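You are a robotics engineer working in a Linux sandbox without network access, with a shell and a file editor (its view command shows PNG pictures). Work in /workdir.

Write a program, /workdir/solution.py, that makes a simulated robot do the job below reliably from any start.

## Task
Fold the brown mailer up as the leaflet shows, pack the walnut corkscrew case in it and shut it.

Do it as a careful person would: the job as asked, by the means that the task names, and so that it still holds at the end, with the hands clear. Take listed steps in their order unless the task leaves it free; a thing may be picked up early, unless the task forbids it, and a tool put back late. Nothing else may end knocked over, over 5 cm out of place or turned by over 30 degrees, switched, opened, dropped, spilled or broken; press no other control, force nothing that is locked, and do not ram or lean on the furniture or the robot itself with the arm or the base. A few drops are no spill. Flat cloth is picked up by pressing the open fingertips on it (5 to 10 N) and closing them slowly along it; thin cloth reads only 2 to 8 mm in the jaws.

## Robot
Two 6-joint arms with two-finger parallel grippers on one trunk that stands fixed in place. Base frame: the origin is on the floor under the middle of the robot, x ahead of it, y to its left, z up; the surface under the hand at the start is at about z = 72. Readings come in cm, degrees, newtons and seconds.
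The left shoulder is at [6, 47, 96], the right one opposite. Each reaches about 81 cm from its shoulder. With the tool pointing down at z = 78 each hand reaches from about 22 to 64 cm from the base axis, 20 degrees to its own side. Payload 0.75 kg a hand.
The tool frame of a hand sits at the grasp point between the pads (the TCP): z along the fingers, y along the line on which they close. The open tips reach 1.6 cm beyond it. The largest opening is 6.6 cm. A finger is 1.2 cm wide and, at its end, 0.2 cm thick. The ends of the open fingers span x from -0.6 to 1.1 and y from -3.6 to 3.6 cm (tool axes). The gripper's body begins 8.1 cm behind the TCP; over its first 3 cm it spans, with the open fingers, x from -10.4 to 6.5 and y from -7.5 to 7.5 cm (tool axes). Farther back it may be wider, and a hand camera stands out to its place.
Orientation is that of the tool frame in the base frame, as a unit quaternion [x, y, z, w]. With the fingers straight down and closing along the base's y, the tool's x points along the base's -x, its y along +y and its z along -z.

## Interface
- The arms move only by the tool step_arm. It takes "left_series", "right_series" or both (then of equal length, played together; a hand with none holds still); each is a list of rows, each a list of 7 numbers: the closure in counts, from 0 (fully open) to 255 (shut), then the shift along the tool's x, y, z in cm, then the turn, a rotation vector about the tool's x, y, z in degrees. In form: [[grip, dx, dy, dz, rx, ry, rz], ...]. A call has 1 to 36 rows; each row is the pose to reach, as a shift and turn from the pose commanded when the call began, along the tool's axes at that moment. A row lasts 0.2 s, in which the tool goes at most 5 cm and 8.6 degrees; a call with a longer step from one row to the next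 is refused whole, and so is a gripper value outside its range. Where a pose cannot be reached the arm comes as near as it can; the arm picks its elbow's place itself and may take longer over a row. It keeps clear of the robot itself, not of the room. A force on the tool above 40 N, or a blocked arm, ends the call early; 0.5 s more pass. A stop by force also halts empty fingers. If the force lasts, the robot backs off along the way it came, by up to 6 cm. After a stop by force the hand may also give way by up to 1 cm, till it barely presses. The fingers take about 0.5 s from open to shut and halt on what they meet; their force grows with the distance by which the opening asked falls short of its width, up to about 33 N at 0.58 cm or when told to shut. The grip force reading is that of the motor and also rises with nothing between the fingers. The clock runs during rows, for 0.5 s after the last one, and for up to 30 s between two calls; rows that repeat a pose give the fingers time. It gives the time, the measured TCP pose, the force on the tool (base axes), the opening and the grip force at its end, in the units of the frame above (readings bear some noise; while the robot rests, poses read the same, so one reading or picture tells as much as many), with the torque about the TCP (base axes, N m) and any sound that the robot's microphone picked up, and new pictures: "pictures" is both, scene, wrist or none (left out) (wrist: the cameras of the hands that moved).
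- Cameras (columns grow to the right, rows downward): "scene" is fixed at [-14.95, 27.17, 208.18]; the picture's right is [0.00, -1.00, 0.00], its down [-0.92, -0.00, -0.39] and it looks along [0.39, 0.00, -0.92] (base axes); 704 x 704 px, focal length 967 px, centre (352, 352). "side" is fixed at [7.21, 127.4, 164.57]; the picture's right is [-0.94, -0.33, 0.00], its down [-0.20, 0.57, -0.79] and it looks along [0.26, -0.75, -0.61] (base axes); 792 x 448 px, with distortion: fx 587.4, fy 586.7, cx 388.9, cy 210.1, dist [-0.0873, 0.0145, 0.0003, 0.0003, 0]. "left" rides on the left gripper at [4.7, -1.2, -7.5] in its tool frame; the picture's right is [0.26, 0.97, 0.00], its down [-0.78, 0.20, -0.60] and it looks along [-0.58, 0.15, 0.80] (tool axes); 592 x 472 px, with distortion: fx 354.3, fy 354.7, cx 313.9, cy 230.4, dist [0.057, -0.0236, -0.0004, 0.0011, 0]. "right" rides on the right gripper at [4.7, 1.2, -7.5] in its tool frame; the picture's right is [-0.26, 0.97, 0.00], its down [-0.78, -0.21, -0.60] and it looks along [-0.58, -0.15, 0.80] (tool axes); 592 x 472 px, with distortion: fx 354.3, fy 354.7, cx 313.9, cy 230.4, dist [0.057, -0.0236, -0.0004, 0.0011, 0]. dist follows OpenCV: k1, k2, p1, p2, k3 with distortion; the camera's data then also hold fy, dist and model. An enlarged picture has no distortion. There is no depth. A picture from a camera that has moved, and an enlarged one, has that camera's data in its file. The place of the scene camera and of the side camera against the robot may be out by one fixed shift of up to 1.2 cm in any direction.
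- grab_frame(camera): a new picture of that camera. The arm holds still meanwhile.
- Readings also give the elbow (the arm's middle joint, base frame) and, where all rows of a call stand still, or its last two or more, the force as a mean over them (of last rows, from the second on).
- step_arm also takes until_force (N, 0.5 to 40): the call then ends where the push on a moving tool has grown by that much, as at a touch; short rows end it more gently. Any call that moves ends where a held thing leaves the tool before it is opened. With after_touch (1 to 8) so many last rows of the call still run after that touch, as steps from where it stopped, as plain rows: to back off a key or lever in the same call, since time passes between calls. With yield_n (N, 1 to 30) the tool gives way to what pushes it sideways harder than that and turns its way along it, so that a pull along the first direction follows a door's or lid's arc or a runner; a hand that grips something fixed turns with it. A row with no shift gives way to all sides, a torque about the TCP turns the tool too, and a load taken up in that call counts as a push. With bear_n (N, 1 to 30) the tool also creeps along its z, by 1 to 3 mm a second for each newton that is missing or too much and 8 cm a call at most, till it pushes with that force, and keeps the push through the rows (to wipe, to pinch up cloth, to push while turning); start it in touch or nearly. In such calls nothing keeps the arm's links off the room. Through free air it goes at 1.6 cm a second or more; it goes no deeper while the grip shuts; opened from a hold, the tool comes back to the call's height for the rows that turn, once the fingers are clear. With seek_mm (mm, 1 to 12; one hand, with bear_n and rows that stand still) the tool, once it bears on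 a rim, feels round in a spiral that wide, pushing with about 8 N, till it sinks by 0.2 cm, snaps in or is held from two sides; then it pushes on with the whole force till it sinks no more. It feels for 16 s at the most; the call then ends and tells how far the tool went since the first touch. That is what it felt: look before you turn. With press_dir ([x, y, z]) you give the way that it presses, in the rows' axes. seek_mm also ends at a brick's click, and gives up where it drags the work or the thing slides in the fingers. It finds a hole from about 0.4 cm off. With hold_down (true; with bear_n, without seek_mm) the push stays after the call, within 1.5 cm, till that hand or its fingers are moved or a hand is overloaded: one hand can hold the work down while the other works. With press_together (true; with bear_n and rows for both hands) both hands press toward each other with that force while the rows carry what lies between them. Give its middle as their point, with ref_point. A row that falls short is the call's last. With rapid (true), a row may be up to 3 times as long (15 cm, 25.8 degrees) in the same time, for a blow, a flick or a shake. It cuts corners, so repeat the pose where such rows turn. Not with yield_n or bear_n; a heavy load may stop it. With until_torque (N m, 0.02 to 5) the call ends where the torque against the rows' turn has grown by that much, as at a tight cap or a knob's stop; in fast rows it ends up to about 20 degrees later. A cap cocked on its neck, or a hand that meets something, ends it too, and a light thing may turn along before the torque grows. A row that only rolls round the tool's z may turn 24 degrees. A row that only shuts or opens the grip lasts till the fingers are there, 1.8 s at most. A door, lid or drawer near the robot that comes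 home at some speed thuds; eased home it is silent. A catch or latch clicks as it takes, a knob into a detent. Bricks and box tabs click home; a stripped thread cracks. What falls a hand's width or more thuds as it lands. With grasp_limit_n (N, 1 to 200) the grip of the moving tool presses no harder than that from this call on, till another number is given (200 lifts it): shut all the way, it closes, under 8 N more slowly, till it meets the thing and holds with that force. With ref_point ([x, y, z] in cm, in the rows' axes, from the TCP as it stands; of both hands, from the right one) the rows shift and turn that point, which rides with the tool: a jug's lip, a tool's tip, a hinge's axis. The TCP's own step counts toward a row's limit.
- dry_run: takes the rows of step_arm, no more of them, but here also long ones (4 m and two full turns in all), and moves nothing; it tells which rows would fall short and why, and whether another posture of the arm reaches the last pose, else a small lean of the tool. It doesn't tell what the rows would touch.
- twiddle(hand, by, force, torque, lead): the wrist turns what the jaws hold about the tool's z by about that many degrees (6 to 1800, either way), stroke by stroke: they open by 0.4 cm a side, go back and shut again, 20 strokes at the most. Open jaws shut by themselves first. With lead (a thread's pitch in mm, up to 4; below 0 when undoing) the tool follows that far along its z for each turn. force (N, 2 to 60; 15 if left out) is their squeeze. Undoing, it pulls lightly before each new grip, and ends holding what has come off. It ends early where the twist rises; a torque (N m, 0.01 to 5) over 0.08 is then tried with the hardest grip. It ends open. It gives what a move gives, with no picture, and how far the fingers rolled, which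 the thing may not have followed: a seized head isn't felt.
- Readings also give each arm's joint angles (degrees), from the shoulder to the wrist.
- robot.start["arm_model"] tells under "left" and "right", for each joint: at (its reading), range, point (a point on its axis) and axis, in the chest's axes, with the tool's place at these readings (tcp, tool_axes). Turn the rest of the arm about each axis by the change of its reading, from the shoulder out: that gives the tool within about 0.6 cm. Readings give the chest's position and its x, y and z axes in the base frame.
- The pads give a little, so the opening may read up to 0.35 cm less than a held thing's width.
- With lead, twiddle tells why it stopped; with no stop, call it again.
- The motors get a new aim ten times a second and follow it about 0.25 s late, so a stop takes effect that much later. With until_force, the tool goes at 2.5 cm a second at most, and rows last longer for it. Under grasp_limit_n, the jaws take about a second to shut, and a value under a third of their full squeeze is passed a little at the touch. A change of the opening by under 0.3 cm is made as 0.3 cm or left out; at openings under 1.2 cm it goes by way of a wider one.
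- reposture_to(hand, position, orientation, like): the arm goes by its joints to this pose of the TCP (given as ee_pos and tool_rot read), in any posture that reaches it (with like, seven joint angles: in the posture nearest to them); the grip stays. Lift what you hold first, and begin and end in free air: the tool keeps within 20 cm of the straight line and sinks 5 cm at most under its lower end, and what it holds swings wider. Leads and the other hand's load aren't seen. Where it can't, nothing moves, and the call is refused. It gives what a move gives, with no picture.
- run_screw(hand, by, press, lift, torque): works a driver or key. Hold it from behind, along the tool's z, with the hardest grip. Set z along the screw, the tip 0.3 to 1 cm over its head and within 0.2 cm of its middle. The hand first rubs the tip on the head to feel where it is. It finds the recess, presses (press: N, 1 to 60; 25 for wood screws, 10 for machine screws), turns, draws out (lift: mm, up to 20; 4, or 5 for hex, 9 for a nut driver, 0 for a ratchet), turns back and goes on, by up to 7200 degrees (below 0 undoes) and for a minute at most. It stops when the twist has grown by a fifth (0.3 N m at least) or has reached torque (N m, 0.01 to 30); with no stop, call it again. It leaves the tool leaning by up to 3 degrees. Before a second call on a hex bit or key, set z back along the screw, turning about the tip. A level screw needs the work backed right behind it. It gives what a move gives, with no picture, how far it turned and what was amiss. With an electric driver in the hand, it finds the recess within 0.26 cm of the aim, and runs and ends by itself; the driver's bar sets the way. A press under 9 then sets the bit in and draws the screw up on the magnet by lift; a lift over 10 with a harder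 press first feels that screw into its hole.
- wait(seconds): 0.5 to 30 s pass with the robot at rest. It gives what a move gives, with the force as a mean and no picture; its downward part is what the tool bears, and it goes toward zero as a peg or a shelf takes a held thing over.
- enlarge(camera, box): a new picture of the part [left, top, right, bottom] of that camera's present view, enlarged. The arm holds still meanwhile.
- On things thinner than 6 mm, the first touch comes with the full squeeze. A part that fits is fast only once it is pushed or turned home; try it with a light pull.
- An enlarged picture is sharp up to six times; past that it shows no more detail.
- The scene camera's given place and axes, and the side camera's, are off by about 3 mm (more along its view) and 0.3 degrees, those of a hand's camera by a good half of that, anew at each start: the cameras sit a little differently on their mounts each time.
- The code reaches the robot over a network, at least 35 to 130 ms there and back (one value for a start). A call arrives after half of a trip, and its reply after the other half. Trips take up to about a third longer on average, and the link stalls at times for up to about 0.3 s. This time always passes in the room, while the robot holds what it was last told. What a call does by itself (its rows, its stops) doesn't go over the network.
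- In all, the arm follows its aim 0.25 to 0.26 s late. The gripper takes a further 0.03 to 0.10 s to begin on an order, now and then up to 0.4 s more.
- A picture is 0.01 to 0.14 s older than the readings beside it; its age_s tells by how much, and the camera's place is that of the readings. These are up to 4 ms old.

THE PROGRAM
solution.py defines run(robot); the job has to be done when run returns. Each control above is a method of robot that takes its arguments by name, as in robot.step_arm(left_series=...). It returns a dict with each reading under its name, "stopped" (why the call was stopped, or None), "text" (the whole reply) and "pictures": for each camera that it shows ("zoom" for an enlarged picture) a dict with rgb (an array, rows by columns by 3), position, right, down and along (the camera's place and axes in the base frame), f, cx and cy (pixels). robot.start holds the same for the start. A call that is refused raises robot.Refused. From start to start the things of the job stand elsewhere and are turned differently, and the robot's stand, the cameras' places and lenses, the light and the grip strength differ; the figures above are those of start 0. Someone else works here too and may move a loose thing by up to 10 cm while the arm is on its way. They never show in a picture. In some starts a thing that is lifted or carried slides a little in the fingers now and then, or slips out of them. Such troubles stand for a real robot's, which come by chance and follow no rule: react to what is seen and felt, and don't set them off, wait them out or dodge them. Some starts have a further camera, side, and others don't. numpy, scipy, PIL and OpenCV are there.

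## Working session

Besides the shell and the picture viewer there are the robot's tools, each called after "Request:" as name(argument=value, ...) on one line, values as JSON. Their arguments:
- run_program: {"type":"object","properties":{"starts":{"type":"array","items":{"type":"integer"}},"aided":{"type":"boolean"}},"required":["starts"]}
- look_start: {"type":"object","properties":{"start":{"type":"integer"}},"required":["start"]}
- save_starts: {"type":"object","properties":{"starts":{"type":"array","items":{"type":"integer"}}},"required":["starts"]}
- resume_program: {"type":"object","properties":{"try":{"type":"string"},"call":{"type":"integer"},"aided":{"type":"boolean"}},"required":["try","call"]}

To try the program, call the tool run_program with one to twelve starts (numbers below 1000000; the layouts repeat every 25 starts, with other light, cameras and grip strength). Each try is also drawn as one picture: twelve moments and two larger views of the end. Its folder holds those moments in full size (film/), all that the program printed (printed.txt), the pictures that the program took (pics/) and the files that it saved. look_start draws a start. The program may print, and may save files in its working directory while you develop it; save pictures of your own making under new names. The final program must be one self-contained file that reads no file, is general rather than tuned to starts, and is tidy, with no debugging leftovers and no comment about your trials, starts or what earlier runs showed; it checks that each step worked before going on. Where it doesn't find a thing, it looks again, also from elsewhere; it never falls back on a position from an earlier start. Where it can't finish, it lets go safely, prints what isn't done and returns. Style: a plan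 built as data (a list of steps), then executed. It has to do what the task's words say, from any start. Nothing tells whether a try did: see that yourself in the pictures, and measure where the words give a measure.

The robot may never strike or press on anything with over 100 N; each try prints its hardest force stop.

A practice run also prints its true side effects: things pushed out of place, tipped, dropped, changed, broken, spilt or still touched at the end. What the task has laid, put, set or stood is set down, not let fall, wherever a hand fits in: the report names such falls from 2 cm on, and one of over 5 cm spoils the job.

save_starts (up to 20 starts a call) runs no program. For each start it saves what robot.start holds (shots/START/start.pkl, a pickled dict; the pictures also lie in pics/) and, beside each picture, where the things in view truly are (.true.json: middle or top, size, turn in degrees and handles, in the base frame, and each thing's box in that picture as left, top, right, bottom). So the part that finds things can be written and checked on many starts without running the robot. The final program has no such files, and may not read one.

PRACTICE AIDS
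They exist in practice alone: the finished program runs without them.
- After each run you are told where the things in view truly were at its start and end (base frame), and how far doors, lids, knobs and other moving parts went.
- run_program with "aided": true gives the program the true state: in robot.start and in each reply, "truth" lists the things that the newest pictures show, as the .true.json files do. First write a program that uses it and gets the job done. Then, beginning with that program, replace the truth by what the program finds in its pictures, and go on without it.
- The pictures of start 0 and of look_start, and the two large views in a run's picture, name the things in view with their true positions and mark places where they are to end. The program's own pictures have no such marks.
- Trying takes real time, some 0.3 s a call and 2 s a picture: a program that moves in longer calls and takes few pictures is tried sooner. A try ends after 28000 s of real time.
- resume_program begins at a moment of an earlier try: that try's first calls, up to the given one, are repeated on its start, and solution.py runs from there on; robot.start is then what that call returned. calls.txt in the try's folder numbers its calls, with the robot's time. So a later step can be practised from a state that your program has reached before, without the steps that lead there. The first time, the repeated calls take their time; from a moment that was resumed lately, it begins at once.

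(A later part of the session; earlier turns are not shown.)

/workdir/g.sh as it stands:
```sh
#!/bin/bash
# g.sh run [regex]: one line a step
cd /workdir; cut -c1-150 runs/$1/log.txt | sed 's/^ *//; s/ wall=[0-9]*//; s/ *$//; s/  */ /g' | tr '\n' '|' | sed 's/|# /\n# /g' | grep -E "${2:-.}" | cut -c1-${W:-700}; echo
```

```bash
cd /workdir && sed -n 400,700p src/f_job.py; cat src/g_plan.py dev/devlib.py dev/all.py
```

```text
            for lean in (out, back):
                self.stroke(hand, [clamp(lean, self.rig.arms[hand].gap)], 3)
                self.note("rock", (hand,))
            if self.rig.clicks > clicks:
                break
        self.stroke(hand, [clamp(0, self.rig.arms[hand].gap)], 3)
        T = station(90, 180)[0]
        self.stroke(hand, [(T, 2.4, (0, 0, 0))] * 2 + [(raised(T, 7), 2.4, (0, 0, 0))], 9)
        self.angles.update({k.replace("right", hand): v for k, v in side_folds(90, 180).items()})
        self.note("off", (hand,))

    def nudge_back(self, hand):
        """Push the lid forward by its wing, so that the back wall rests as upright as it can."""
        def station(a):
            return tips(on_panel("lid", {"back": a}, 9.5, 15.5), aim(186, 50, 90), 0, 1.0), 0, (0, 0, 0)

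        self.grip_front(other(hand))
        self.swing((hand,), back_off(station(68)[0], 6), 0)
        self.go((hand,), station(68)[0], 9, free=True)
        self.stroke(hand, [station(a) for a in (80, 90, 100)], 6)
        self.note("nudged", (hand,))
        self.stroke(hand, [station(90), station(78), (back_off(station(78)[0], 6), 0, (0, 0, 0))], 8)
        self.note("off", (hand,))

    def slide(self, goal):
        """Slide the mailer to another place by its front wall."""
        self.grip_front(self.holder[0] if self.holder else "right" if max(self.box[1, 3], goal[1, 3]) < 9 else "left")
        hand, T, force = self.holder
        arm, moved = self.rig.arms[hand], goal @ inv(self.box) @ T
        arm.braced = False
        self.rig.move({hand: [T, moved]}, 6)
        held = self.rig.arms[hand].loaded(moved, np.array([0, 0, -force]))
        self.rig.move({hand: [held, held]}, 3)
        arm.braced, self.box, self.holder = True, goal, (hand, moved, force)

    def bring(self, goal):
        (self.drag if self.angles["front"] < 70 else self.slide)(goal)

    def stands_at(self, place):
        return np.all(np.abs(place - self.box)[:2, 3] < (1.3, 2.2)) and apart(self.box, place)[1] < 5

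    def taken_ground(self, place):
        """Places on the table that the mailer and the right hand need for the work."""
        card = card_points(self.angles)[::3]
        swept = [apply(blend(self.box, place, s), card)[:, :2] for s in np.linspace(0, 1, 8)]
        return cKDTree(np.vstack(swept + [np.mgrid[20:x, -32:y].reshape(2, -1).T for x, y in ((47, 0), (52, -12))]))

    @staticmethod
    def room(ground, case):
        return ground.query(apply(case, CASE_POINTS[CASE_POINTS[:, 2] == 0])[:, :2])[0].min()

    def case_clear(self, place):
        return self.room(self.taken_ground(place), self.case) > 1.0

    def case_spots(self, place):
        """Places on the table at which the case is out of the way, the best first."""
        ground, shoulder = self.taken_ground(place), self.rig.arms["right"].shoulder
        spots = [flat(x, y, yaw) for x in range(54, 64) for y in np.arange(max(self.edge + 3.8, -20), -4) for yaw in (0, 20)]
        return sorted(spots, key=lambda T: 0.1 * (np.linalg.norm(T[:3, 3] - shoulder) + T[1, 3]) - min(self.room(ground, T), 3))

    def in_reach(self, T):
        arm = self.rig.arms["right"]
        return arm.solve(pose(1.2 * unit(T[:3, 3] - arm.shoulder)) @ T) is not None

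    def case_grasps(self, case):
        """The case's frame turned to point away from the arm, and the poses in it from which it can be taken."""
        if case[:3, 0] @ (case[:3, 3] - self.rig.arms["right"].shoulder) < 0:
            case = case @ pose(R=rot_z(180))
        grasps = [G for G in CASE_GRASPS if self.in_reach(case @ G)]
        card = cKDTree(apply(self.box, card_points(self.angles))) if grasps else None
        return case, [G for G in grasps if card.query(apply(case @ G, GRIPPER))[0].min() > 1]

    def pull_case(self):
        """Draw the case under the fingertips to the nearest place at which it can be taken."""
        def poke(point):
            ray = (point - arm.shoulder) * [1, 1, 0]
            lean = degrees(np.arcsin(np.clip((np.linalg.norm(ray) - 55) / 21.6, 0.1, 0.8)))
            return tips(point, aim(degrees(atan2(ray[1], ray[0])), lean), x=0.8)

        arm, top = self.rig.arms["right"], np.array([0, 0, CASE[2]])
        ground = cKDTree(apply(self.box, card_points(self.angles))[:, :2])
        shifts = sorted(((x, y, 0) for x in range(-14, 9) for y in range(-16, 5) if hypot(x, y) > 2), key=np.linalg.norm)
        spots = (pose(shift) @ self.case for shift in shifts if self.case[1, 3] + shift[1] > self.edge + 4.5)
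        spot = next((T for T in spots if self.room(ground, T) > 1.5 and len(self.case_grasps(T)[1]) > 3), None)
        if spot is None:
            raise Failed("there is no place at which the case can be taken")
        way = [poke(p + top) for p in np.linspace(self.case[:3, 3], spot[:3, 3], 8)]
        self.travel("right", raised(way[0], 4), 0)
        self.check_case()
        self.rig.move({"right": raised(way[0], 0.6)}, 8, free=True)
        self.rig.move({"right": [arm.loaded(T, np.array([0, 0, -6.0])) for T in way[:1] + way]}, 4)
        self.note("pulled", RIGHT)
        self.rig.move({"right": [raised(arm.true(), z) for z in (-0.2, 1, 5)]}, 7)
        self.case = spot

    def check_case(self):
        if not self.eyes.sees_case(self.case):
            raise Failed("the case is no longer where it was seen")

    def take_case(self, case, grasp):
        arm = self.rig.arms["right"]
        self.case, self.grasp = case, grasp
        self.travel("right", raised(case @ grasp, 6), OPEN)
        self.check_case()
        self.rig.move({"right": case @ grasp}, 8, free=True)
        self.rig.rest(RIGHT, 3, 0)
        self.note("took", RIGHT)
        if abs(arm.gap - CASE[1] + 0.15) > 0.4:
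            raise Failed("the jaws did not close on the case")
        arm.load = apply(inv(grasp), CASE_POINTS)
        self.rig.move({"right": raised(case @ grasp, 2.5)}, 8)

    def set_case(self, spot):
        arm, T = self.rig.arms["right"], spot @ self.grasp
        self.travel("right", raised(T, 2.5))
        self.rig.move({"right": [raised(T, 0.4), arm.loaded(T, np.array([0, 0, -3.0]))]}, 5)
        arm.load, self.case = Arm.load, spot
        self.rig.rest(RIGHT, 3, OPEN)
        self.note("set", RIGHT)
        self.rig.move({"right": raised(T, 6)}, 9, free=True)

    def move_case(self, place):
        self.let_go()
        spots, (case, grasps) = self.case_spots(place), self.case_grasps(self.case)
        for spot in spots[:12]:
            for grasp in grasps:
                if self.in_reach(spot @ grasp):
                    self.take_case(case, grasp)
                    return self.set_case(spot)
        self.pull_case()

    def pack(self):
        def held(y, z, tilt):
            return turn_about(pose((0, y, z), rot_z(180)), (0, y - 2.4, z), (tilt, 0, 0)) @ self.grasp

        self.let_go()
        self.park()
        case, grasps = self.case_grasps(self.case)
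        if not grasps:
            return self.pull_case()
        self.take_case(case, grasps[0])
        self.swing(RIGHT, pose((17, 0, 0)) @ held(-2.5, 8.5, 16))
        self.go(RIGHT, held(-2.5, 8, 16), 15, free=True)
        self.note("above", RIGHT)
        self.go(RIGHT, [held(-1.2, 5.3, 16), held(0.1, 2, 16), held(0.5, 0.5, 16)], 5)
        self.note("in", RIGHT)
        self.go(RIGHT, [held(0.5, CARD, 16), held(0.3, CARD, 10)], 3, force=(0, 0, -3))
        self.note("down", RIGHT)
        self.rig.arms["right"].load, self.case = Arm.load, self.box @ pose((0, 0.4, CARD))
        self.rig.rest(RIGHT, 3, 5.6)
        self.note("open", RIGHT)
        self.go(RIGHT, [held(0.3, 1, 10), held(-0.5, 3, 16), held(-3, 7, 16)], 8, free=True)
        self.note("off", RIGHT)

    def grip_tuck(self, hand):
        slope = self.angles["back"] + self.angles["lid"] + self.angles["tuck"] - 90
        T = tips(on_panel("tuck", self.angles, 4, 21.2, CARD / 2), rot((slope, 0, 0)) @ aim(180, 16, 180))
        self.grip(hand, T, back_off(T, 6), 5, 8)

    def fold_wing(self, hand):
        def station(w, load=1.0):
            folds, marks = {**self.angles, "right wing": w}, [0, 45, 90, 125, 155]
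            forward = np.interp(w, marks, [-12, -5, 8, 20, 32]) + folds["back"] + folds["lid"] - 90
            R = rot((forward, 0, 0)) @ aim(180, np.interp(w, marks, [28, 25, 20, 12, 6]), 90)
            x, y = np.interp(w, marks, [0.85, 0.8, 0.25, -0.3, -0.3]), np.interp(w, marks, [0, 0.2, 0.25, 0.2, 0.1])
            push = load * np.interp(w, [0, 15], [1, 4.4]) * panel_poses(folds)["right wing"][:3, 2]
            return tips(on_panel("right wing", folds, 10.9, 16.7), R, y, x), 0, push

        self.grip_tuck(other(hand))
        T = pose((0, 1.2, 0)) @ station(0)[0]
        self.swing((hand,), back_off(T, 7), 0)
        self.go((hand,), T, 9, free=True)
        self.stroke(hand, [station(w) for w in np.linspace(0, 155, 14)], 5)
        self.note("over", (hand,))
        self.dwell(2.5)
        T = station(75)[0]
        self.stroke(hand, [station(w, 0) for w in (140, 120, 100, 75)] + [(back_off(T, 7), 0, (0, 0, 0))], 9)
        self.angles[hand + " wing"] = 97
        self.park()
        self.let_go()
        self.note("off", (hand,))

    def fold_tuck(self):
        """Take the tuck flap by its end and roll the hand about its crease."""
        def station(t, forward=1.0):
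            folds = {**self.angles, "lid": np.interp(forward * t, [0, 30], [self.angles["lid"], 10]), "tuck": t}
            R = rot((folds["back"] + folds["lid"] + t - 90, 0, 0)) @ aim(180, 72, 180)
            return tips(on_panel("tuck", folds, 5.2, 21.9, CARD / 2), R)

        self.let_go()
        T = station(self.angles["tuck"], 0)
        self.swing(RIGHT, back_off(T, 6), 5)
        self.go(RIGHT, T, 9, free=True)
        self.rig.rest(RIGHT, 4, 0)
        self.note("gripped", RIGHT)
        self.go(RIGHT, [station(t) for t in np.linspace(10, 106, 13)], 6, force=(0, 0, -1.5), spin=24)
        self.note("over", RIGHT)
        self.dwell(7)
        self.note("dwelt", RIGHT)
        self.go(RIGHT, [station(t, f) for t, f in ((95, 0.3), (85, 0.2), (75, 0.15), (66, 0.1), (58, 0))], 6, spin=24)
        self.note("back", RIGHT)
        self.go(RIGHT, [station(58, 0)] * 2 + [back_off(station(58, 0), 5)], 9, 3, free=True)
        self.angles["tuck"] = 50
        self.note("off", RIGHT)

    def close_lid(self):
        """Fold the tuck under one fingertip, pinch the corner of lid and tuck, carry it in and press the lid home."""
        def corner(lid, tuck):
            """The fingertips' spots on the tuck and the lid, and the two creases."""
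            folds = {**self.angles, "lid": lid, "tuck": tuck}
            return [on_panel(name, folds, 0, y) for name, y in (("tuck", 22.4), ("lid", 17.4), ("lid", 19.9), ("lid", 9.95))]

        def hand(tilt):
            return rot((tilt, 0, 0)) @ aim(180, np.interp(tilt, [5, 30], [26, 12]))

        def pushing(lid, tuck, gap, tilt, moments=(0, 0)):
            spot, _, *creases = corner(lid, tuck)
            force = np.linalg.solve([np.cross([1, 0, 0], spot - crease)[1:] for crease in creases], moments)
            return tips(spot, hand(tilt), gap / 2, 0.75), gap, np.r_[0, force]

        def pinching(lid, tuck, along):
            front, rear, *_ = corner(lid, tuck)
            gap, tilt = np.linalg.norm(front - rear), lid + tuck / 2 - 90
            return tips(front, hand(tilt), gap / 2, 0.75), gap, rot((lid, 0, 0)) @ [0, -2.8, -along]

        def pressing(lid, gap, tilt, down):
            return tips(corner(lid, 90)[1], hand(tilt), -gap / 2, 0.75), gap, (0, 0, -down)

        lid, tuck = self.angles["lid"], self.angles["tuck"]
        T, gap, _ = pushing(lid, tuck, 4.6, 5)
        T = pose((0, 0.5, 0.5)) @ T
        self.swing(RIGHT, raised(T, 3), gap)
        self.go(RIGHT, T, 9, free=True)
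        self.note("at", RIGHT)
        self.stroke("right", [pushing(*w) for w in (
            (lid + 3, tuck + 6, 4.6, 3, (3, 8)), (12, 72, 4.6, 0, (10, 19)), (17, 82, 4.6, -4, (14, 19)),
            (22, 91, 4.5, -7, (17, 19)), (26, 99, 4.2, -9, (18, 18)), (28, 105, 3.7, -10, (18, 17)))], 3)
        self.note("pushed", RIGHT)
        self.stroke("right", [pinching(30, 112, 6), pinching(32, 122, 3)], 2)
        self.note("pinched", RIGHT)
        self.stroke("right", [pinching(a, 122, 2) for a in (38, 46, 54, 60, 65, 70, 74)], 4)
        self.note("entered", RIGHT)
        self.stroke("right", [pressing(74, 3.6, 30, 4), pressing(76, 5, 12, 5), pressing(83, 5, 8, 8)], 3)
        self.note("pressed", RIGHT)
        self.angles.update(lid=74, tuck=100)
        self.lift_off(RIGHT, 8)
        self.note("off", RIGHT)

    def press_lid(self):
        """Press the lid home at its front edge."""
        def station(lid):
            return tips(on_panel("lid", {**self.angles, "lid": lid}, 0, 19.2), aim(180, 15))

        self.swing(RIGHT, raised(station(self.angles["lid"]), 4), 0)
        self.go(RIGHT, raised(station(self.angles["lid"]), 0.4), 8, free=True)
        self.go(RIGHT, [station(91)] * 2, 3, force=[(0, 0, -4), (0, 0, -14)])
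        self.note("pressed", RIGHT)
        self.dwell(8)
        self.angles.update(lid=90, tuck=90)
        self.go(RIGHT, [station(91), station(87), raised(station(87), 5)], 4)
        self.note("off", RIGHT)

    def packed(self):
        case = inv(self.box) @ self.case
        return np.all(np.abs(apply(case, CASE_POINTS)[:, :2]) < (8.3, 5.3))

    def recover(self):
        """After a mishap: put down what is held, let go and draw both hands back."""
        right = self.rig.arms["right"]
        self.holder = None
        with suppress(Failed):
            if len(right.load) and right.gap > CASE[1] - 0.6:
                self.rig.move({"right": raised(right.true(), 4)}, 6)
                self.set_case(self.case)
        right.load = Arm.load
        for hand, arm in self.rig.arms.items():
            arm.braced = False
            with suppress(Failed):
                if arm.true()[2, 3] < TABLE + 25:
                    self.rig.withdraw(hand)
        self.park()
        for hand in HANDS:
            self.rig.settle(hand)

    def begin(self, name):
        pass

    def look(self, *creases):
        pass

    def note(self, tag, hands, y=0):
        pass


# ---------------------------------------------------------------- the plan

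Step = namedtuple("Step", "name act done creases tries needed", defaults=((), 4, True))


def make_plan(job):
    """The steps in their order; each tells by what was last seen whether it is done."""
    def folded(**least):
        return lambda: all(job.angles[name.replace("_", " ")] >= angle for name, angle in least.items())

    def fold(name, act, crease, least, *creases):
        return Step(name, act, lambda: job.angles[crease] >= least, (crease, *creases))

    def stage(name, place, steps, clear=True):
        """Steps for which the mailer has to stand at a place, led by those that see to it."""
        def unless_over(check):
            return lambda: all(step.done() for step in steps if step.needed) or check()

        return [Step(f"move the case out of the way of {name}", partial(job.move_case, place),
                     unless_over(lambda: not clear or job.packed() or job.case_clear(place)), tries=5),
                Step(f"set the mailer square for {name}", partial(job.bring, place),
                     unless_over(partial(job.stands_at, place)), tries=8)] + steps

    def calibrated(hand, place=None):
        return lambda: hand in job.surveyed and (place is None or apart(job.surveyed[hand], place)[0] < 9)

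    lying = flat(35.2, max(5.5, job.edge + 19.5), -86)
    plan = [Step(f"calibrate the {hand} arm", partial(job.survey, hand), calibrated(hand)) for hand in HANDS]
    plan += stage("the front and back walls", lying, [
        *[Step(f"calibrate the {hand} arm at the place of work", partial(job.survey, hand), calibrated(hand, lying))
          for hand in HANDS],
        *[Step(f"feel the table with the {hand} hand", partial(job.feel, hand), lambda hand=hand: hand in job.felt)
          for hand in HANDS],
        fold("loosen the front wall", partial(job.loosen, "left", (4.5, -5.15), -90, 4.8, 50), "front", 18),
        fold("raise the front wall", partial(job.raise_front, "left"), "front", 76),
        fold("lift the lid", partial(job.lift_lid, "left"), "back", 24, "lid"),
        fold("raise the back wall", partial(job.raise_back, "left"), "back", 72, "lid")])
    walls = [fold(f"fold in the {hand} {wall} ear", partial(job.fold_ear, hand, wall), f"{hand} {wall} ear", 74)
             for hand in HANDS for wall in ("back", "front")]
    walls.append(Step("set the back wall upright", partial(job.nudge_back, "right"), folded(back=85), tries=1, needed=False))
    for hand in HANDS[::-1]:
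        walls += [fold(f"raise the {hand} outer wall", partial(job.lift_side, hand), hand + " outer", 32, hand + " top"),
                  fold(f"roll in the {hand} inner wall", partial(job.roll_side, hand), hand + " inner", 85,
                       hand + " outer", hand + " top")]
    plan += stage("the ears and side walls", flat(38, 2.5, -89), walls)
    plan += stage("packing", flat(38, 2.5, -89), [Step("pack the case", job.pack, job.packed, tries=6)], clear=False)
    plan += stage("the lid", flat(40, 1.5, -91), [
        *[fold(f"fold the {hand} wing", partial(job.fold_wing, hand), hand + " wing", 86) for hand in HANDS[::-1]],
        fold("fold the tuck flap", job.fold_tuck, "tuck", 40, "lid"),
        fold("close the lid", job.close_lid, "lid", 66, "tuck")])
    return plan + [fold("press the lid home", job.press_lid, "lid", 87, "tuck")]


def execute(job, plan):
    """Always do the first step that is not done; give back those that are left."""
    tried = Counter()
    while True:
        left = [step for step in plan if not step.done() and (step.needed or tried[step.name] < step.tries)]
        if not left or tried[left[0].name] >= left[0].tries:
            return left
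        step = left[0]
        tried[step.name] += 1
        job.begin(step.name)
        try:
            step.act()
            job.park()
        except (Failed, job.rig.robot.Refused) as why:
            print(f"{step.name}: {why}")
            job.recover()
        job.look(*step.creases)


import pickle, time, os
np.set_printoptions(precision=2, suppress=True, linewidth=200)
def say(*a):
    open('log.txt','a').write(' '.join(str(x) for x in a)+'\n')
NAMES={'front wall':'front','back wall':'back','lid':'lid','tuck flap':'tuck'}
for h in HANDS:
    for a,b in (('front ear','front ear'),('back ear','back ear'),('outer wall','outer'),('wall top','top'),('inner wall','inner'),('lid wing','wing')): NAMES[f'{h} {a}']=f'{h} {b}'
SHORT={n:(''.join(w[0] for w in n.split()) if ' ' in n else {'front':'F','back':'B'}.get(n,n)) for n in NAMES.values()}
def truth_box(reply):
    T={t['name']:t for t in reply.get('truth') or []}
    ang={NAMES[k[13:]]:t['now'] for k,t in T.items() if k[13:] in NAMES}
    case=[(t['centre'],t['yaw'],t.get('tilt')) for k,t in T.items() if 'walnut' in k]
    m=T.get('brown mailer'); return (flat(*m['centre'][:2],m['yaw']) if m else None),ang,(case[0] if case else None),(m or {}).get('tilt')
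def show(ang,old={}): return ' '.join(f'{SHORT[k]}={v:.0f}' for k,v in sorted(ang.items()) if k in SHORT and abs(v-old.get(k,0))>2.5)
def where(B): return f'@{B[0,3]:.1f},{B[1,3]:.1f} {yaw_of(B):.0f}' if B is not None else ''
def wsnap(rig,h,name,off,half=70):
    sg=-SIDE[h]
    right=np.array([.26*sg,.97,0]); down=np.array([-.78,.2*sg,-.6]); along=np.array([-.58,.15*sg,.8]); d=np.array(off)-[4.7,-1.2*sg,-7.5]
    u=354*(d@right)/(d@along)+314; v=354*(d@down)/(d@along)+230
    u=np.clip(u,half*1.25,592-half*1.25); v=np.clip(v,half,472-half)
    r=rig.robot.enlarge(camera=h,box=[int(u-half*1.25),int(v-half),int(u+half*1.25),int(v+half)])
    cv2.imwrite(f'{name}_w.png',r['pictures']['zoom']['rgb'][:,:,::-1]); return r
class Counted:
    """counts the calls and remembers the last pictures' replies"""
    def __init__(s,robot,n=0): s.robot=robot; s.start=robot.start; s.Refused=robot.Refused; s.n=n; s.last={}
    def __getattr__(s,name):
        def call(**k):
            s.n+=1; r=getattr(s.robot,name)(**k); s.last[name]=r
            odd=[l for l in r.get('text','').split('\n') if l.strip() and not l.startswith(('time:','left_','right_','chest ','left joints','right joints','truth','stops so far'))]
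            if odd and name not in('grab_frame','enlarge') and 'pictures' not in k: say('      TXT',' | '.join(odd)[:220])
            return r
        return call
def packpic(p): return {**{k:v for k,v in p.items() if k!='rgb'},'png':cv2.imencode('.png',np.asarray(p['rgb']))[1]}
class Notes:
    D=np.eye(4); n=0; seen={}; pics={}
    def note(self,tag,hands=('right',),y=0):
        out=[]; f=lambda v:'('+' '.join(f'{x:.1f}' for x in v)+')'
        for hand in hands:
            a=self.rig.arms[hand]; T=inv(self.box)@a.true(); G=inv(self.box)@(self.world(hand,self.aimed) if hasattr(self,'aimed') and tag not in('off','tilted','dragged','took','set','pulled') else a.true_at(a.goal))
            if tag!='off': out.append(f"{hand[0].upper()}{f(apply(T,TIP)-apply(G,TIP))} g{a.gap:.1f} F{np.linalg.norm(a.force):.0f}")
        H=self.holder
        if H and H[0] not in hands:
            a=self.rig.arms[H[0]]; out.append(f"H{f(self.box[:3,:3].T@(apply(a.true(),TIP)-apply(H[1],TIP)))}")
        B,ang,case,tilt=truth_box(self.rig.reply)
        say('   ',tag,*out,show(ang,self.seen),where(B),f't{tilt}' if tilt else '')
        if tag in self.pics: self.n+=1; wsnap(self.rig,hands[0],f'{self.n:02d}{tag}',self.pics[tag],45)
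    def begin(self,name):
        self.step=name; self.rig.take(self.rig.robot.wait(seconds=0.5)) if self.marks else 0
        say(f"# {name}  t={self.rig.reply['time']:.0f} call={self.rig.robot.n} wall={time.time()-T0:.0f}")
        if self.marks:
            d={k:v for k,v in self.__dict__.items() if k not in('rig','eyes')}
            pickle.dump((d,{h:a.__dict__ for h,a in self.rig.arms.items()},self.rig.clicks,{k:v for k,v in self.eyes.__dict__.items() if k not in('rig','robot','sights','scene','last_full')},self.scene0),open(f's{self.rig.robot.n}.pkl','wb'))
    marks=True
    def recover(self):
        import traceback; say('   FAIL',traceback.format_exc().strip().split('\n')[-1][:200]); Job.recover(self)
    def record(self,creases,before):
        R=self.rig.robot; full,zoom=R.last['grab_frame'],R.last['enlarge']
        B,ang,case,tilt=truth_box(full); B2,ang2,_,_=truth_box(zoom); ang={**ang2,**ang}; B=B if B is not None else B2
        self.n+=1; old=self.seen; self.seen={**old,**ang}
        pickle.dump(dict(step=getattr(self,'step',''),creases=creases,before=before,full=packpic(full['pictures']['scene']),zoom=packpic(zoom['pictures']['zoom']),box=B,D=self.D,angles=self.seen,shown=list(ang),case=case,tilt=tilt,camera=self.eyes.camera,
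                         arms={h:(a.links(a.q+a.offset),a.gap,a.shoulder) for h,a in self.rig.arms.items()},holder=self.holder,edge=self.edge),open(f'look{R.n:03d}.pkl','wb'))
        return B,ang,case,tilt,old
class DevJob(Notes,Job):
    def look(self,*creases):
        before=(self.box,dict(self.angles),self.case)
        if max(self.angles.values())<5 and not creases:
            first=self.box is None; self.box=self.eyes.find_blank(first); B,ang,case,tilt,old=self.record(creases,before)
            if first: self.edge=find_table_edge(self.eyes.last_full)
            self.D=pose(self.box[:3,3]-B[:3,3])
        else:
            self.eyes.grab(); self.eyes.zoom(np.vstack([apply(pose((x,y,0))@self.box,card_points(self.angles)) for x in(-2,2) for y in(-2,2)]))
            B,ang,case,tilt,old=self.record(creases,before); self.angles.update(ang)
            if B is not None: self.box=self.D@B
        if case: self.case=self.D@flat(*case[0][:2],case[1])
        say('    =>',show(ang,old),where(B),f't{tilt}' if tilt else '',case if case and (before[2] is None or apart(before[2],self.case)[0]>.3) else '')
T0=time.time()
def start_job(robot,cls=DevJob):
    j=cls(Counted(robot)); j.scene0=robot.start['pictures']['scene']; j.rig.swing({h:parked(h) for h in HANDS}); j.look(); return j
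def load_job(run,call,robot,cls=DevJob):
    d,arms,clicks,e,scene=pickle.load(open(f'/workdir/runs/{run}/s{call}.pkl','rb'))
    for h,v in list(arms.items()): arms[h]=Arm.__new__(Arm); arms[h].__dict__.update(v)
    j=cls.__new__(cls); j.__dict__.update(d); j.rig=Rig.__new__(Rig); R=Counted(robot,call); j.rig.__dict__.update(robot=R,arms=arms,clicks=clicks,reply=robot.start)
    j.eyes=Eyes.__new__(Eyes); j.eyes.__dict__.update(e,rig=j.rig,robot=R,scene=View(scene),sights={h:[] for h in HANDS}); return j
def finish(j):
    left=execute(j,make_plan(j)); say('LEFT',[s.name for s in left][:2],f"t={j.rig.reply['time']:.0f} wall={time.time()-T0:.0f}"); j.recover() if j.holder else 0
def run(robot):
    j=start_job(robot); j.rig.settle('left'); finish(j)
```

```bash
cd /workdir && ls runs | tail -12 && ls runs/060_start0 | head -80 | tr '\n' ' ' && W=900 ./g.sh 060_start0 "tuck|close|wing|press|pack"
```

```text
051_start2
052_start2
053_start2
054_start2
055_start2
056_start2
057_start2
058_start2
059_start2
060_start0
060_start15
060_start9
calls.txt film film.png log.txt look003.pkl look018.pkl look020.pkl look034.pkl look036.pkl look048.pkl look057.pkl look065.pkl look073.pkl look086.pkl look101.pkl look120.pkl look136.pkl look145.pkl look154.pkl look163.pkl look178.pkl look187.pkl look195.pkl look208.pkl look221.pkl look240.pkl look253.pkl look269.pkl look278.pkl look295.pkl look310.pkl look321.pkl look333.pkl look342.pkl look347.pkl look357.pkl look366.pkl look376.pkl look385.pkl look394.pkl look405.pkl look416.pkl look427.pkl look438.pkl look449.pkl look460.pkl look470.pkl pics printed.txt s102.pkl s121.pkl s137.pkl s146.pkl s155.pkl s164.pkl s179.pkl s188.pkl s196.pkl s209.pkl s21.pkl s222.pkl s241.pkl s254.pkl s270.pkl s279.pkl s296.pkl s311.pkl s322.pkl s334.pkl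 s343.pkl s348.pkl s358.pkl s367.pkl s37.pkl s377.pkl s386.pkl s395.pkl s406.pkl s417.pkl s428.pkl # pack the case t=528 call=254|took R(-0.3 0.3 0.1) g4.7 F16 @38.9,2.3 -87|above R(0.4 -0.2 -0.0) g4.7 F12 @38.9,2.3 -87|in R(-0.4 0.6 0.8) g4.7 F13 lid=-0 @39.0,2.3 -87|down R(-0.2 0.5 0.4) g4.7 F12 lid=-7 @39.0,2.2 -86|open R(-0.1 0.6 0.4) g5.6 F8 lid=-10 @38.8,2.2 -86|off lid=-2 @38.8,2.0 -84|=> lid=-2 @38.8,2.0 -84 ([39.4, 2.2, 73.7], 93.0, 0)
# fold the right wing t=573 call=279|gripped L(0.1 -0.3 -0.4) g0.2 F15 @39.7,1.5 -89|over R(-0.0 0.5 0.2) g0.0 F17 H(-0.2 -0.7 -0.4) rw=172 tuck=-2 @39.5,1.8 -90|off rw=98 @39.6,1.7 -90|=> rw=98 @39.6,1.7 -90
# fold the left wing t=613 call=296|gripped R(0.1 -0.1 -0.0) g0.2 F19 @39.6,1.7 -90|over L(0.6 0.2 0.4) g0.0 F15 H(0.1 -0.4 -0.0) lw=172 @39.3,1.5 -88|off lw=98 @39.3,1.5 -88|=> lw=98 @39.3,1.5 -88 ([39.9, 1.7, 73.7], 89.0, 0)
# fold the tuck flap t=646 call=311|gripped R(-0.2 0.1 0.2) g0.2 F11 @39.3,1.5 -88|over R(-0.3 -0.5 -0.2) g0.2 F11 lid=21 tuck=89 @40.8,1.8 -86|dwelt R(-0.4 -0.5 -0.2) g0.2 F7 lid=21 tuck=89 @40.8,1.8 -86|back R(-0.2 -0.1 0.1) g0.2 F2 lid=8 tuck=47 @40.8,1.5 -87|off lid=8 tuck=47 @40.8,1.5 -87|=> lid=8 tuck=47 @40.8,1.5 -87 ([40.9, 1.7, 73.7], 90.0, 0)
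# close the lid t=678 call=322|at R(-0.1 0.1 0.2) g4.6 F5 @40.8,1.5 -87|pushed R(1.1 0.9 -0.9) g3.7 F8 lid=38 tuck=96 @43.3,1.0 -83|TXT stopped in row 9 (right hand): the held thing left the tool; the commanded pose is now the measured one|pinched R(0.4 -0.2 -0.7) g2.7 F19 lid=50 tuck=68 @43.7,1.4 -84|entered R(0.5 0.5 -0.4) g2.7 F5 lid=78 tuck=59 @43.8,1.5 -84|pressed R(0.4 -0.5 -1.0) g5.0 F9 lid=80 tuck=55 @44.5,1.6 -84|off lid=44 tuck=55 @44.6,1.6 -84|=> lid=44 tuck=55 @44.6,1.6 -84 ([44.1, 1.7, 73.7], 94.0, 0)
# close the lid t=720 call=348|at R(0.0 0.1 0.1) g4.6 F4 lid=34 ri=85 rt=94 tuck=51 @33.7,1.6 -105|TXT right hand out of reach, approached as far as the arm can: row 18 (row 18: joint 6 at its end (1 is at the shoulder); short by 0.6 cm and 6.|FAIL <run_path>.Failed: a pose was out of reach|=> lid=49 ri=85 rt=94 tuck=46 @34.0,-0.5 -106 ([33.4, -0.3, 73.7], 73.0, 0)
# set the mailer square for the ears and side walls t=746 call=358|gripped R(1.0 -0.6 -1.3) g0.0 F2 lid=61 tuck=62 @36.8,-0.1 -97|=> tuck=54 @39.7,2.4 -89 ([38.5, 2.4, 73.7], 88.0, 0)
# close the lid t=762 call=367|at R(-0.0 -0.1 0.0) g4.6 F6 @39.2,0.6 -84|TXT right hand out of reach, approached as far as the arm can: row 18 (row 18: joint 6 at its end (1 is at the shoulder); short by 0.5 cm and 6.|FAIL <run_path>.Failed: a pose was out of reach|=> @43.3,-0.1 -75 ([42.0, -0.8, 73.7], 102.0, 0)
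# set the mailer square for the lid t=787 call=377|TXT stopped in row 3 (right hand): the force on the tool passed its limit at 40 N (the readings are from after the stop); the commanded pose is|FAIL <run_path>.Failed: stopped in row 3 (right hand): the force on the tool passed its limit at 40 N (the readings are from after the stop); the c|=> tuck=42 @44.7,1.0 -74 ([43.3, 0.4, 73.7], 103.0, 0)
# set the mailer square for the lid t=804 call=386|gripped R(0.8 -0.8 -1.8) g0.0 F4 lid=71 tuck=63 @46.7,2.1 -63|=> tuck=55 @47.2,2.6 -61 ([45.6, 1.5, 73.7], 114.0, 0)
# set the mailer square for the ears and side walls t=841 call=406|gripped R(1.0 -0.8 -1.8) g0.0 F4 lid=70 tuck=62 @45.1,4.4 -77|=> @45.5,4.8 -75 ([43.1, 3.7, 73.7], 105.0, 0)
# set the mailer square for the ears and side walls t=886 call=428|gripped R(1.1 -0.6 -1.8) g0.0 F3 lid=71 tuck=63 @43.0,5.1 -79|=> @43.6,5.5 -77 ([41.3, 4.3, 73.7], 103.0, 0)
# set the mailer square for the ears and side walls t=908 call=439|gripped R(1.1 -0.8 -1.8) g0.0 F4 lid=70 tuck=62 @45.9,6.5 -67|=> @46.3,7.0 -66 ([44.3, 5.3, 73.7], 114.0, 0)
# set the mailer square for the lid t=929 call=450|gripped R(1.1 -1.0 -2.4) g0.0 F4 lid=66 tuck=62 @48.1,9.1 -56|=> @48.3,9.5 -56 ([46.6, 7.5, 73.7], 124.0, 0)
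# set the mailer square for the lid t=952 call=461|FAIL <run_path>.Failed: the right hand cannot reach [47.1 2.4 76. ]|=> @49.8,10.6 -50 ([48.4, 8.4, 73.7], 131.0, 0)|LEFT ['set the mailer square for the lid', 'close the lid'] t=972|
```

View /workdir/start0/pics/000_scene.png

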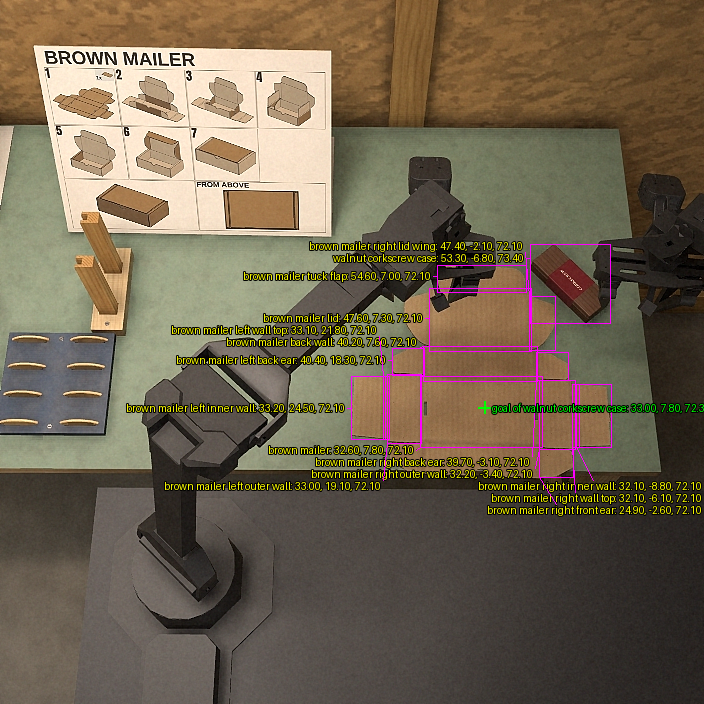

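```bash
cd /workdir && cat dev/ed.py && cat dev/fake2.py && cp src/f_job.py dev/f_job_060.py
```

```text
import re
class Src:
    def __init__(s,p): s.p=p; s.t=open(p).read()
    def put(s,name,text,indent='    '):
        m=re.search(r'\n'+indent+r'(@staticmethod\n'+indent+r')?def '+name+r'\(.*?(?=\n\n'+indent+r'(@staticmethod|def )|\n\n\n|\n*\Z)',s.t,re.S); assert m,name
        s.t=s.t[:m.start()]+('\n'+text.strip('\n') if text else '')+s.t[m.end():]
        s.t=s.t.replace('\n\n\n    def','\n\n    def'); return s
    def rep(s,a,b,n=1):
        assert a in s.t,a; s.t=s.t.replace(a,b) if n==0 else s.t.replace(a,b,n); return s
    def save(s): open(s.p,'w').write(s.t)
"""offline kinematic run of the whole plan: python3 dev/fake2.py [starts] ; env J=jitter, V=1 verbose"""
import sys,pickle,numpy as np,os,json,time
sys.path.insert(0,'/workdir'); os.chdir('/tmp')
import solution as S
from solution import *
EDGE=json.load(open('/workdir/dev/edges.json'))
JIT=float(os.environ.get('J',0)); V=os.environ.get('V')
class Fake:
    Refused=ZeroDivisionError
    def __getattr__(s,n): return lambda **k: dict(time=0,text='click',stopped=None,pictures={},truth=[])
W0=dict(hh=99,plat=99,q5=99,dq=0,body=99,free=99,case=99); W=dict(W0); J=[]; CL=[0]
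def least(k,v):
    W[k]=min(W[k],v)
def play(rig,paths,gaps=None,free=False,**o):
    n=max(len(p) for p in paths.values()); gaps=gaps if isinstance(gaps,dict) else dict.fromkeys(paths,gaps); j=J[0]; CL[0]+=n*.2+.7*np.ceil(n/36)
    card=cKDTree(apply(j.box,card_points(j.angles))); case=cKDTree(apply(j.case,CASE_POINTS))
    for i in range(n):
        for h,p in paths.items():
            a=rig.arms[h]; q=p[min(i,len(p)-1)]; W['dq']=max(W['dq'],np.abs(q-a.goal).max()); a.goal=a.q=q; a.read=a.forward(q)
            if gaps.get(h) is not None:
                a.gap=a.opening=float(np.clip(np.broadcast_to(gaps[h],n)[i],0,6.6))
                if a.gap==0 and apart(a.read,j.case)[0]<3 and 'pull' not in TAG: a.gap=4.65
            P=apply(a.read,hand_points(a.gap)); least('q5',q[4])
            least('plat',np.hypot(np.maximum(P[:,0]-14,0),np.maximum(P[:,2]-87,0)).min())
            if not len(a.load): least('case',case.query(apply(a.read,GRIPPER))[0].min())
            if free: least('free',card.query(apply(a.read,np.vstack([GRIPPER,a.load])))[0].min())
        L,R=[apply(a.read,hand_points(a.gap)) for a in rig.arms.values()]; least('hh',cKDTree(L).query(R)[0].min())
    return True
S.Rig.play=play
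def take(s,r): s.clicks+=1; return r
S.Rig.take=take
TAG=['']
LIM=dict(hh=2.5,plat=3.5,q5=12,body=1,free=1,case=1.5)
def flush():
    bad=[f'{k}={W[k]:.1f}' for k in LIM if W[k]<LIM[k]]+([f"dq={W['dq']:.0f}"] if W['dq']>16 else [])
    if 'wing' in TAG[0]: bad=[b for b in bad if b[:2]!='hh']
    if 'pack' in TAG[0]: bad=[b for b in bad if b[:4]!='free']
    if bad or V: print('   ',f'{CL[0]:.0f}s',TAG[0],*bad)
    W.update(W0)
class FJ(Job):
    def begin(s,name): flush(); TAG[:]=[name]
    def survey(s,h):
        for T in survey_poses(s.rig.arms[h],s.box): s.rig.swing({h:T})
        s.surveyed[h]=s.box
    def pull_case(s,*a): TAG.append('pull'); print('    pull'); Job.pull_case(s,*a)
    def set_case(s,T): Job.set_case(s,T)
    def check_case(s): pass
    def feel(s,h): z=s.rig.arms[h].shift[2]; Job.feel(s,h); s.rig.arms[h].shift[2]=z
    def nudge_back(s,h): Job.nudge_back(s,h); s.angles['back']=87
    def fold_ear(s,h,w): Job.fold_ear(s,h,w); s.angles['back']=82
    def roll_side(s,h): s.rig.clicks=-9; Job.roll_side(s,h); s.angles['back']=s.angles['front']=90
    def recover(s):
        import traceback; traceback.print_exc(limit=-4); raise SystemExit
    def look(s,*c):
        if JIT and not s.holder and s.stands_at(PL[0]):
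            old=s.box; inside=s.packed()
            while True:
                s.box=PL[0]@pose(np.r_[rng.uniform(-1.8,1.8,2),0]*JIT,rot_z(rng.uniform(-5,5)*JIT))
                if s.stands_at(PL[0]): break
            if inside: s.case=s.box@inv(old)@s.case
    def bring(s,g):
        inside=s.packed(); old=s.box; Job.bring(s,g); PL[0]=g
        if inside: s.case=s.box@inv(old)@s.case
for st in map(int,sys.argv[1:]):
    rng=np.random.default_rng(st); f=Fake(); f.start=pickle.load(open(f'/workdir/shots/{st%25}/start.pkl','rb'))
    T=json.load(open(f'/workdir/shots/{st%25}/pics/000_scene.true.json')); T={t['name']:t for t in (T if isinstance(T,list) else T['things'])}
    j=FJ(f); J[:]=[j]; g=lambda n:flat(*T[n]['centre'][:2],T[n]['yaw']); j.box=g('brown mailer'); j.case=g('walnut corkscrew case'); j.edge=EDGE[st%25]; PL=[j.box]
    if st>=25:
        for _ in range(99):
            c=pose(np.r_[rng.uniform(-7,7,2),0])@g('walnut corkscrew case')@pose(R=rot_z(rng.uniform(0,180)))
            if c[1,3]>j.edge+4 and j.room(cKDTree(apply(j.box,card_points({}))[:,:2]),c)>1: j.case=c; break
    print('start',st,j.case[:2,3].round(),round(yaw_of(j.case)),j.edge); t=time.time(); CL[0]=0; TAG[:]=['park']
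    j.rig.swing({h:parked(h) for h in HANDS})
    try: left=execute(j,make_plan(j)); flush(); print('    left',[s.name for s in left][:2],f'{CL[0]:.0f}s cpu {time.time()-t:.0f}')
    except SystemExit: print('    FAILED',TAG)
```

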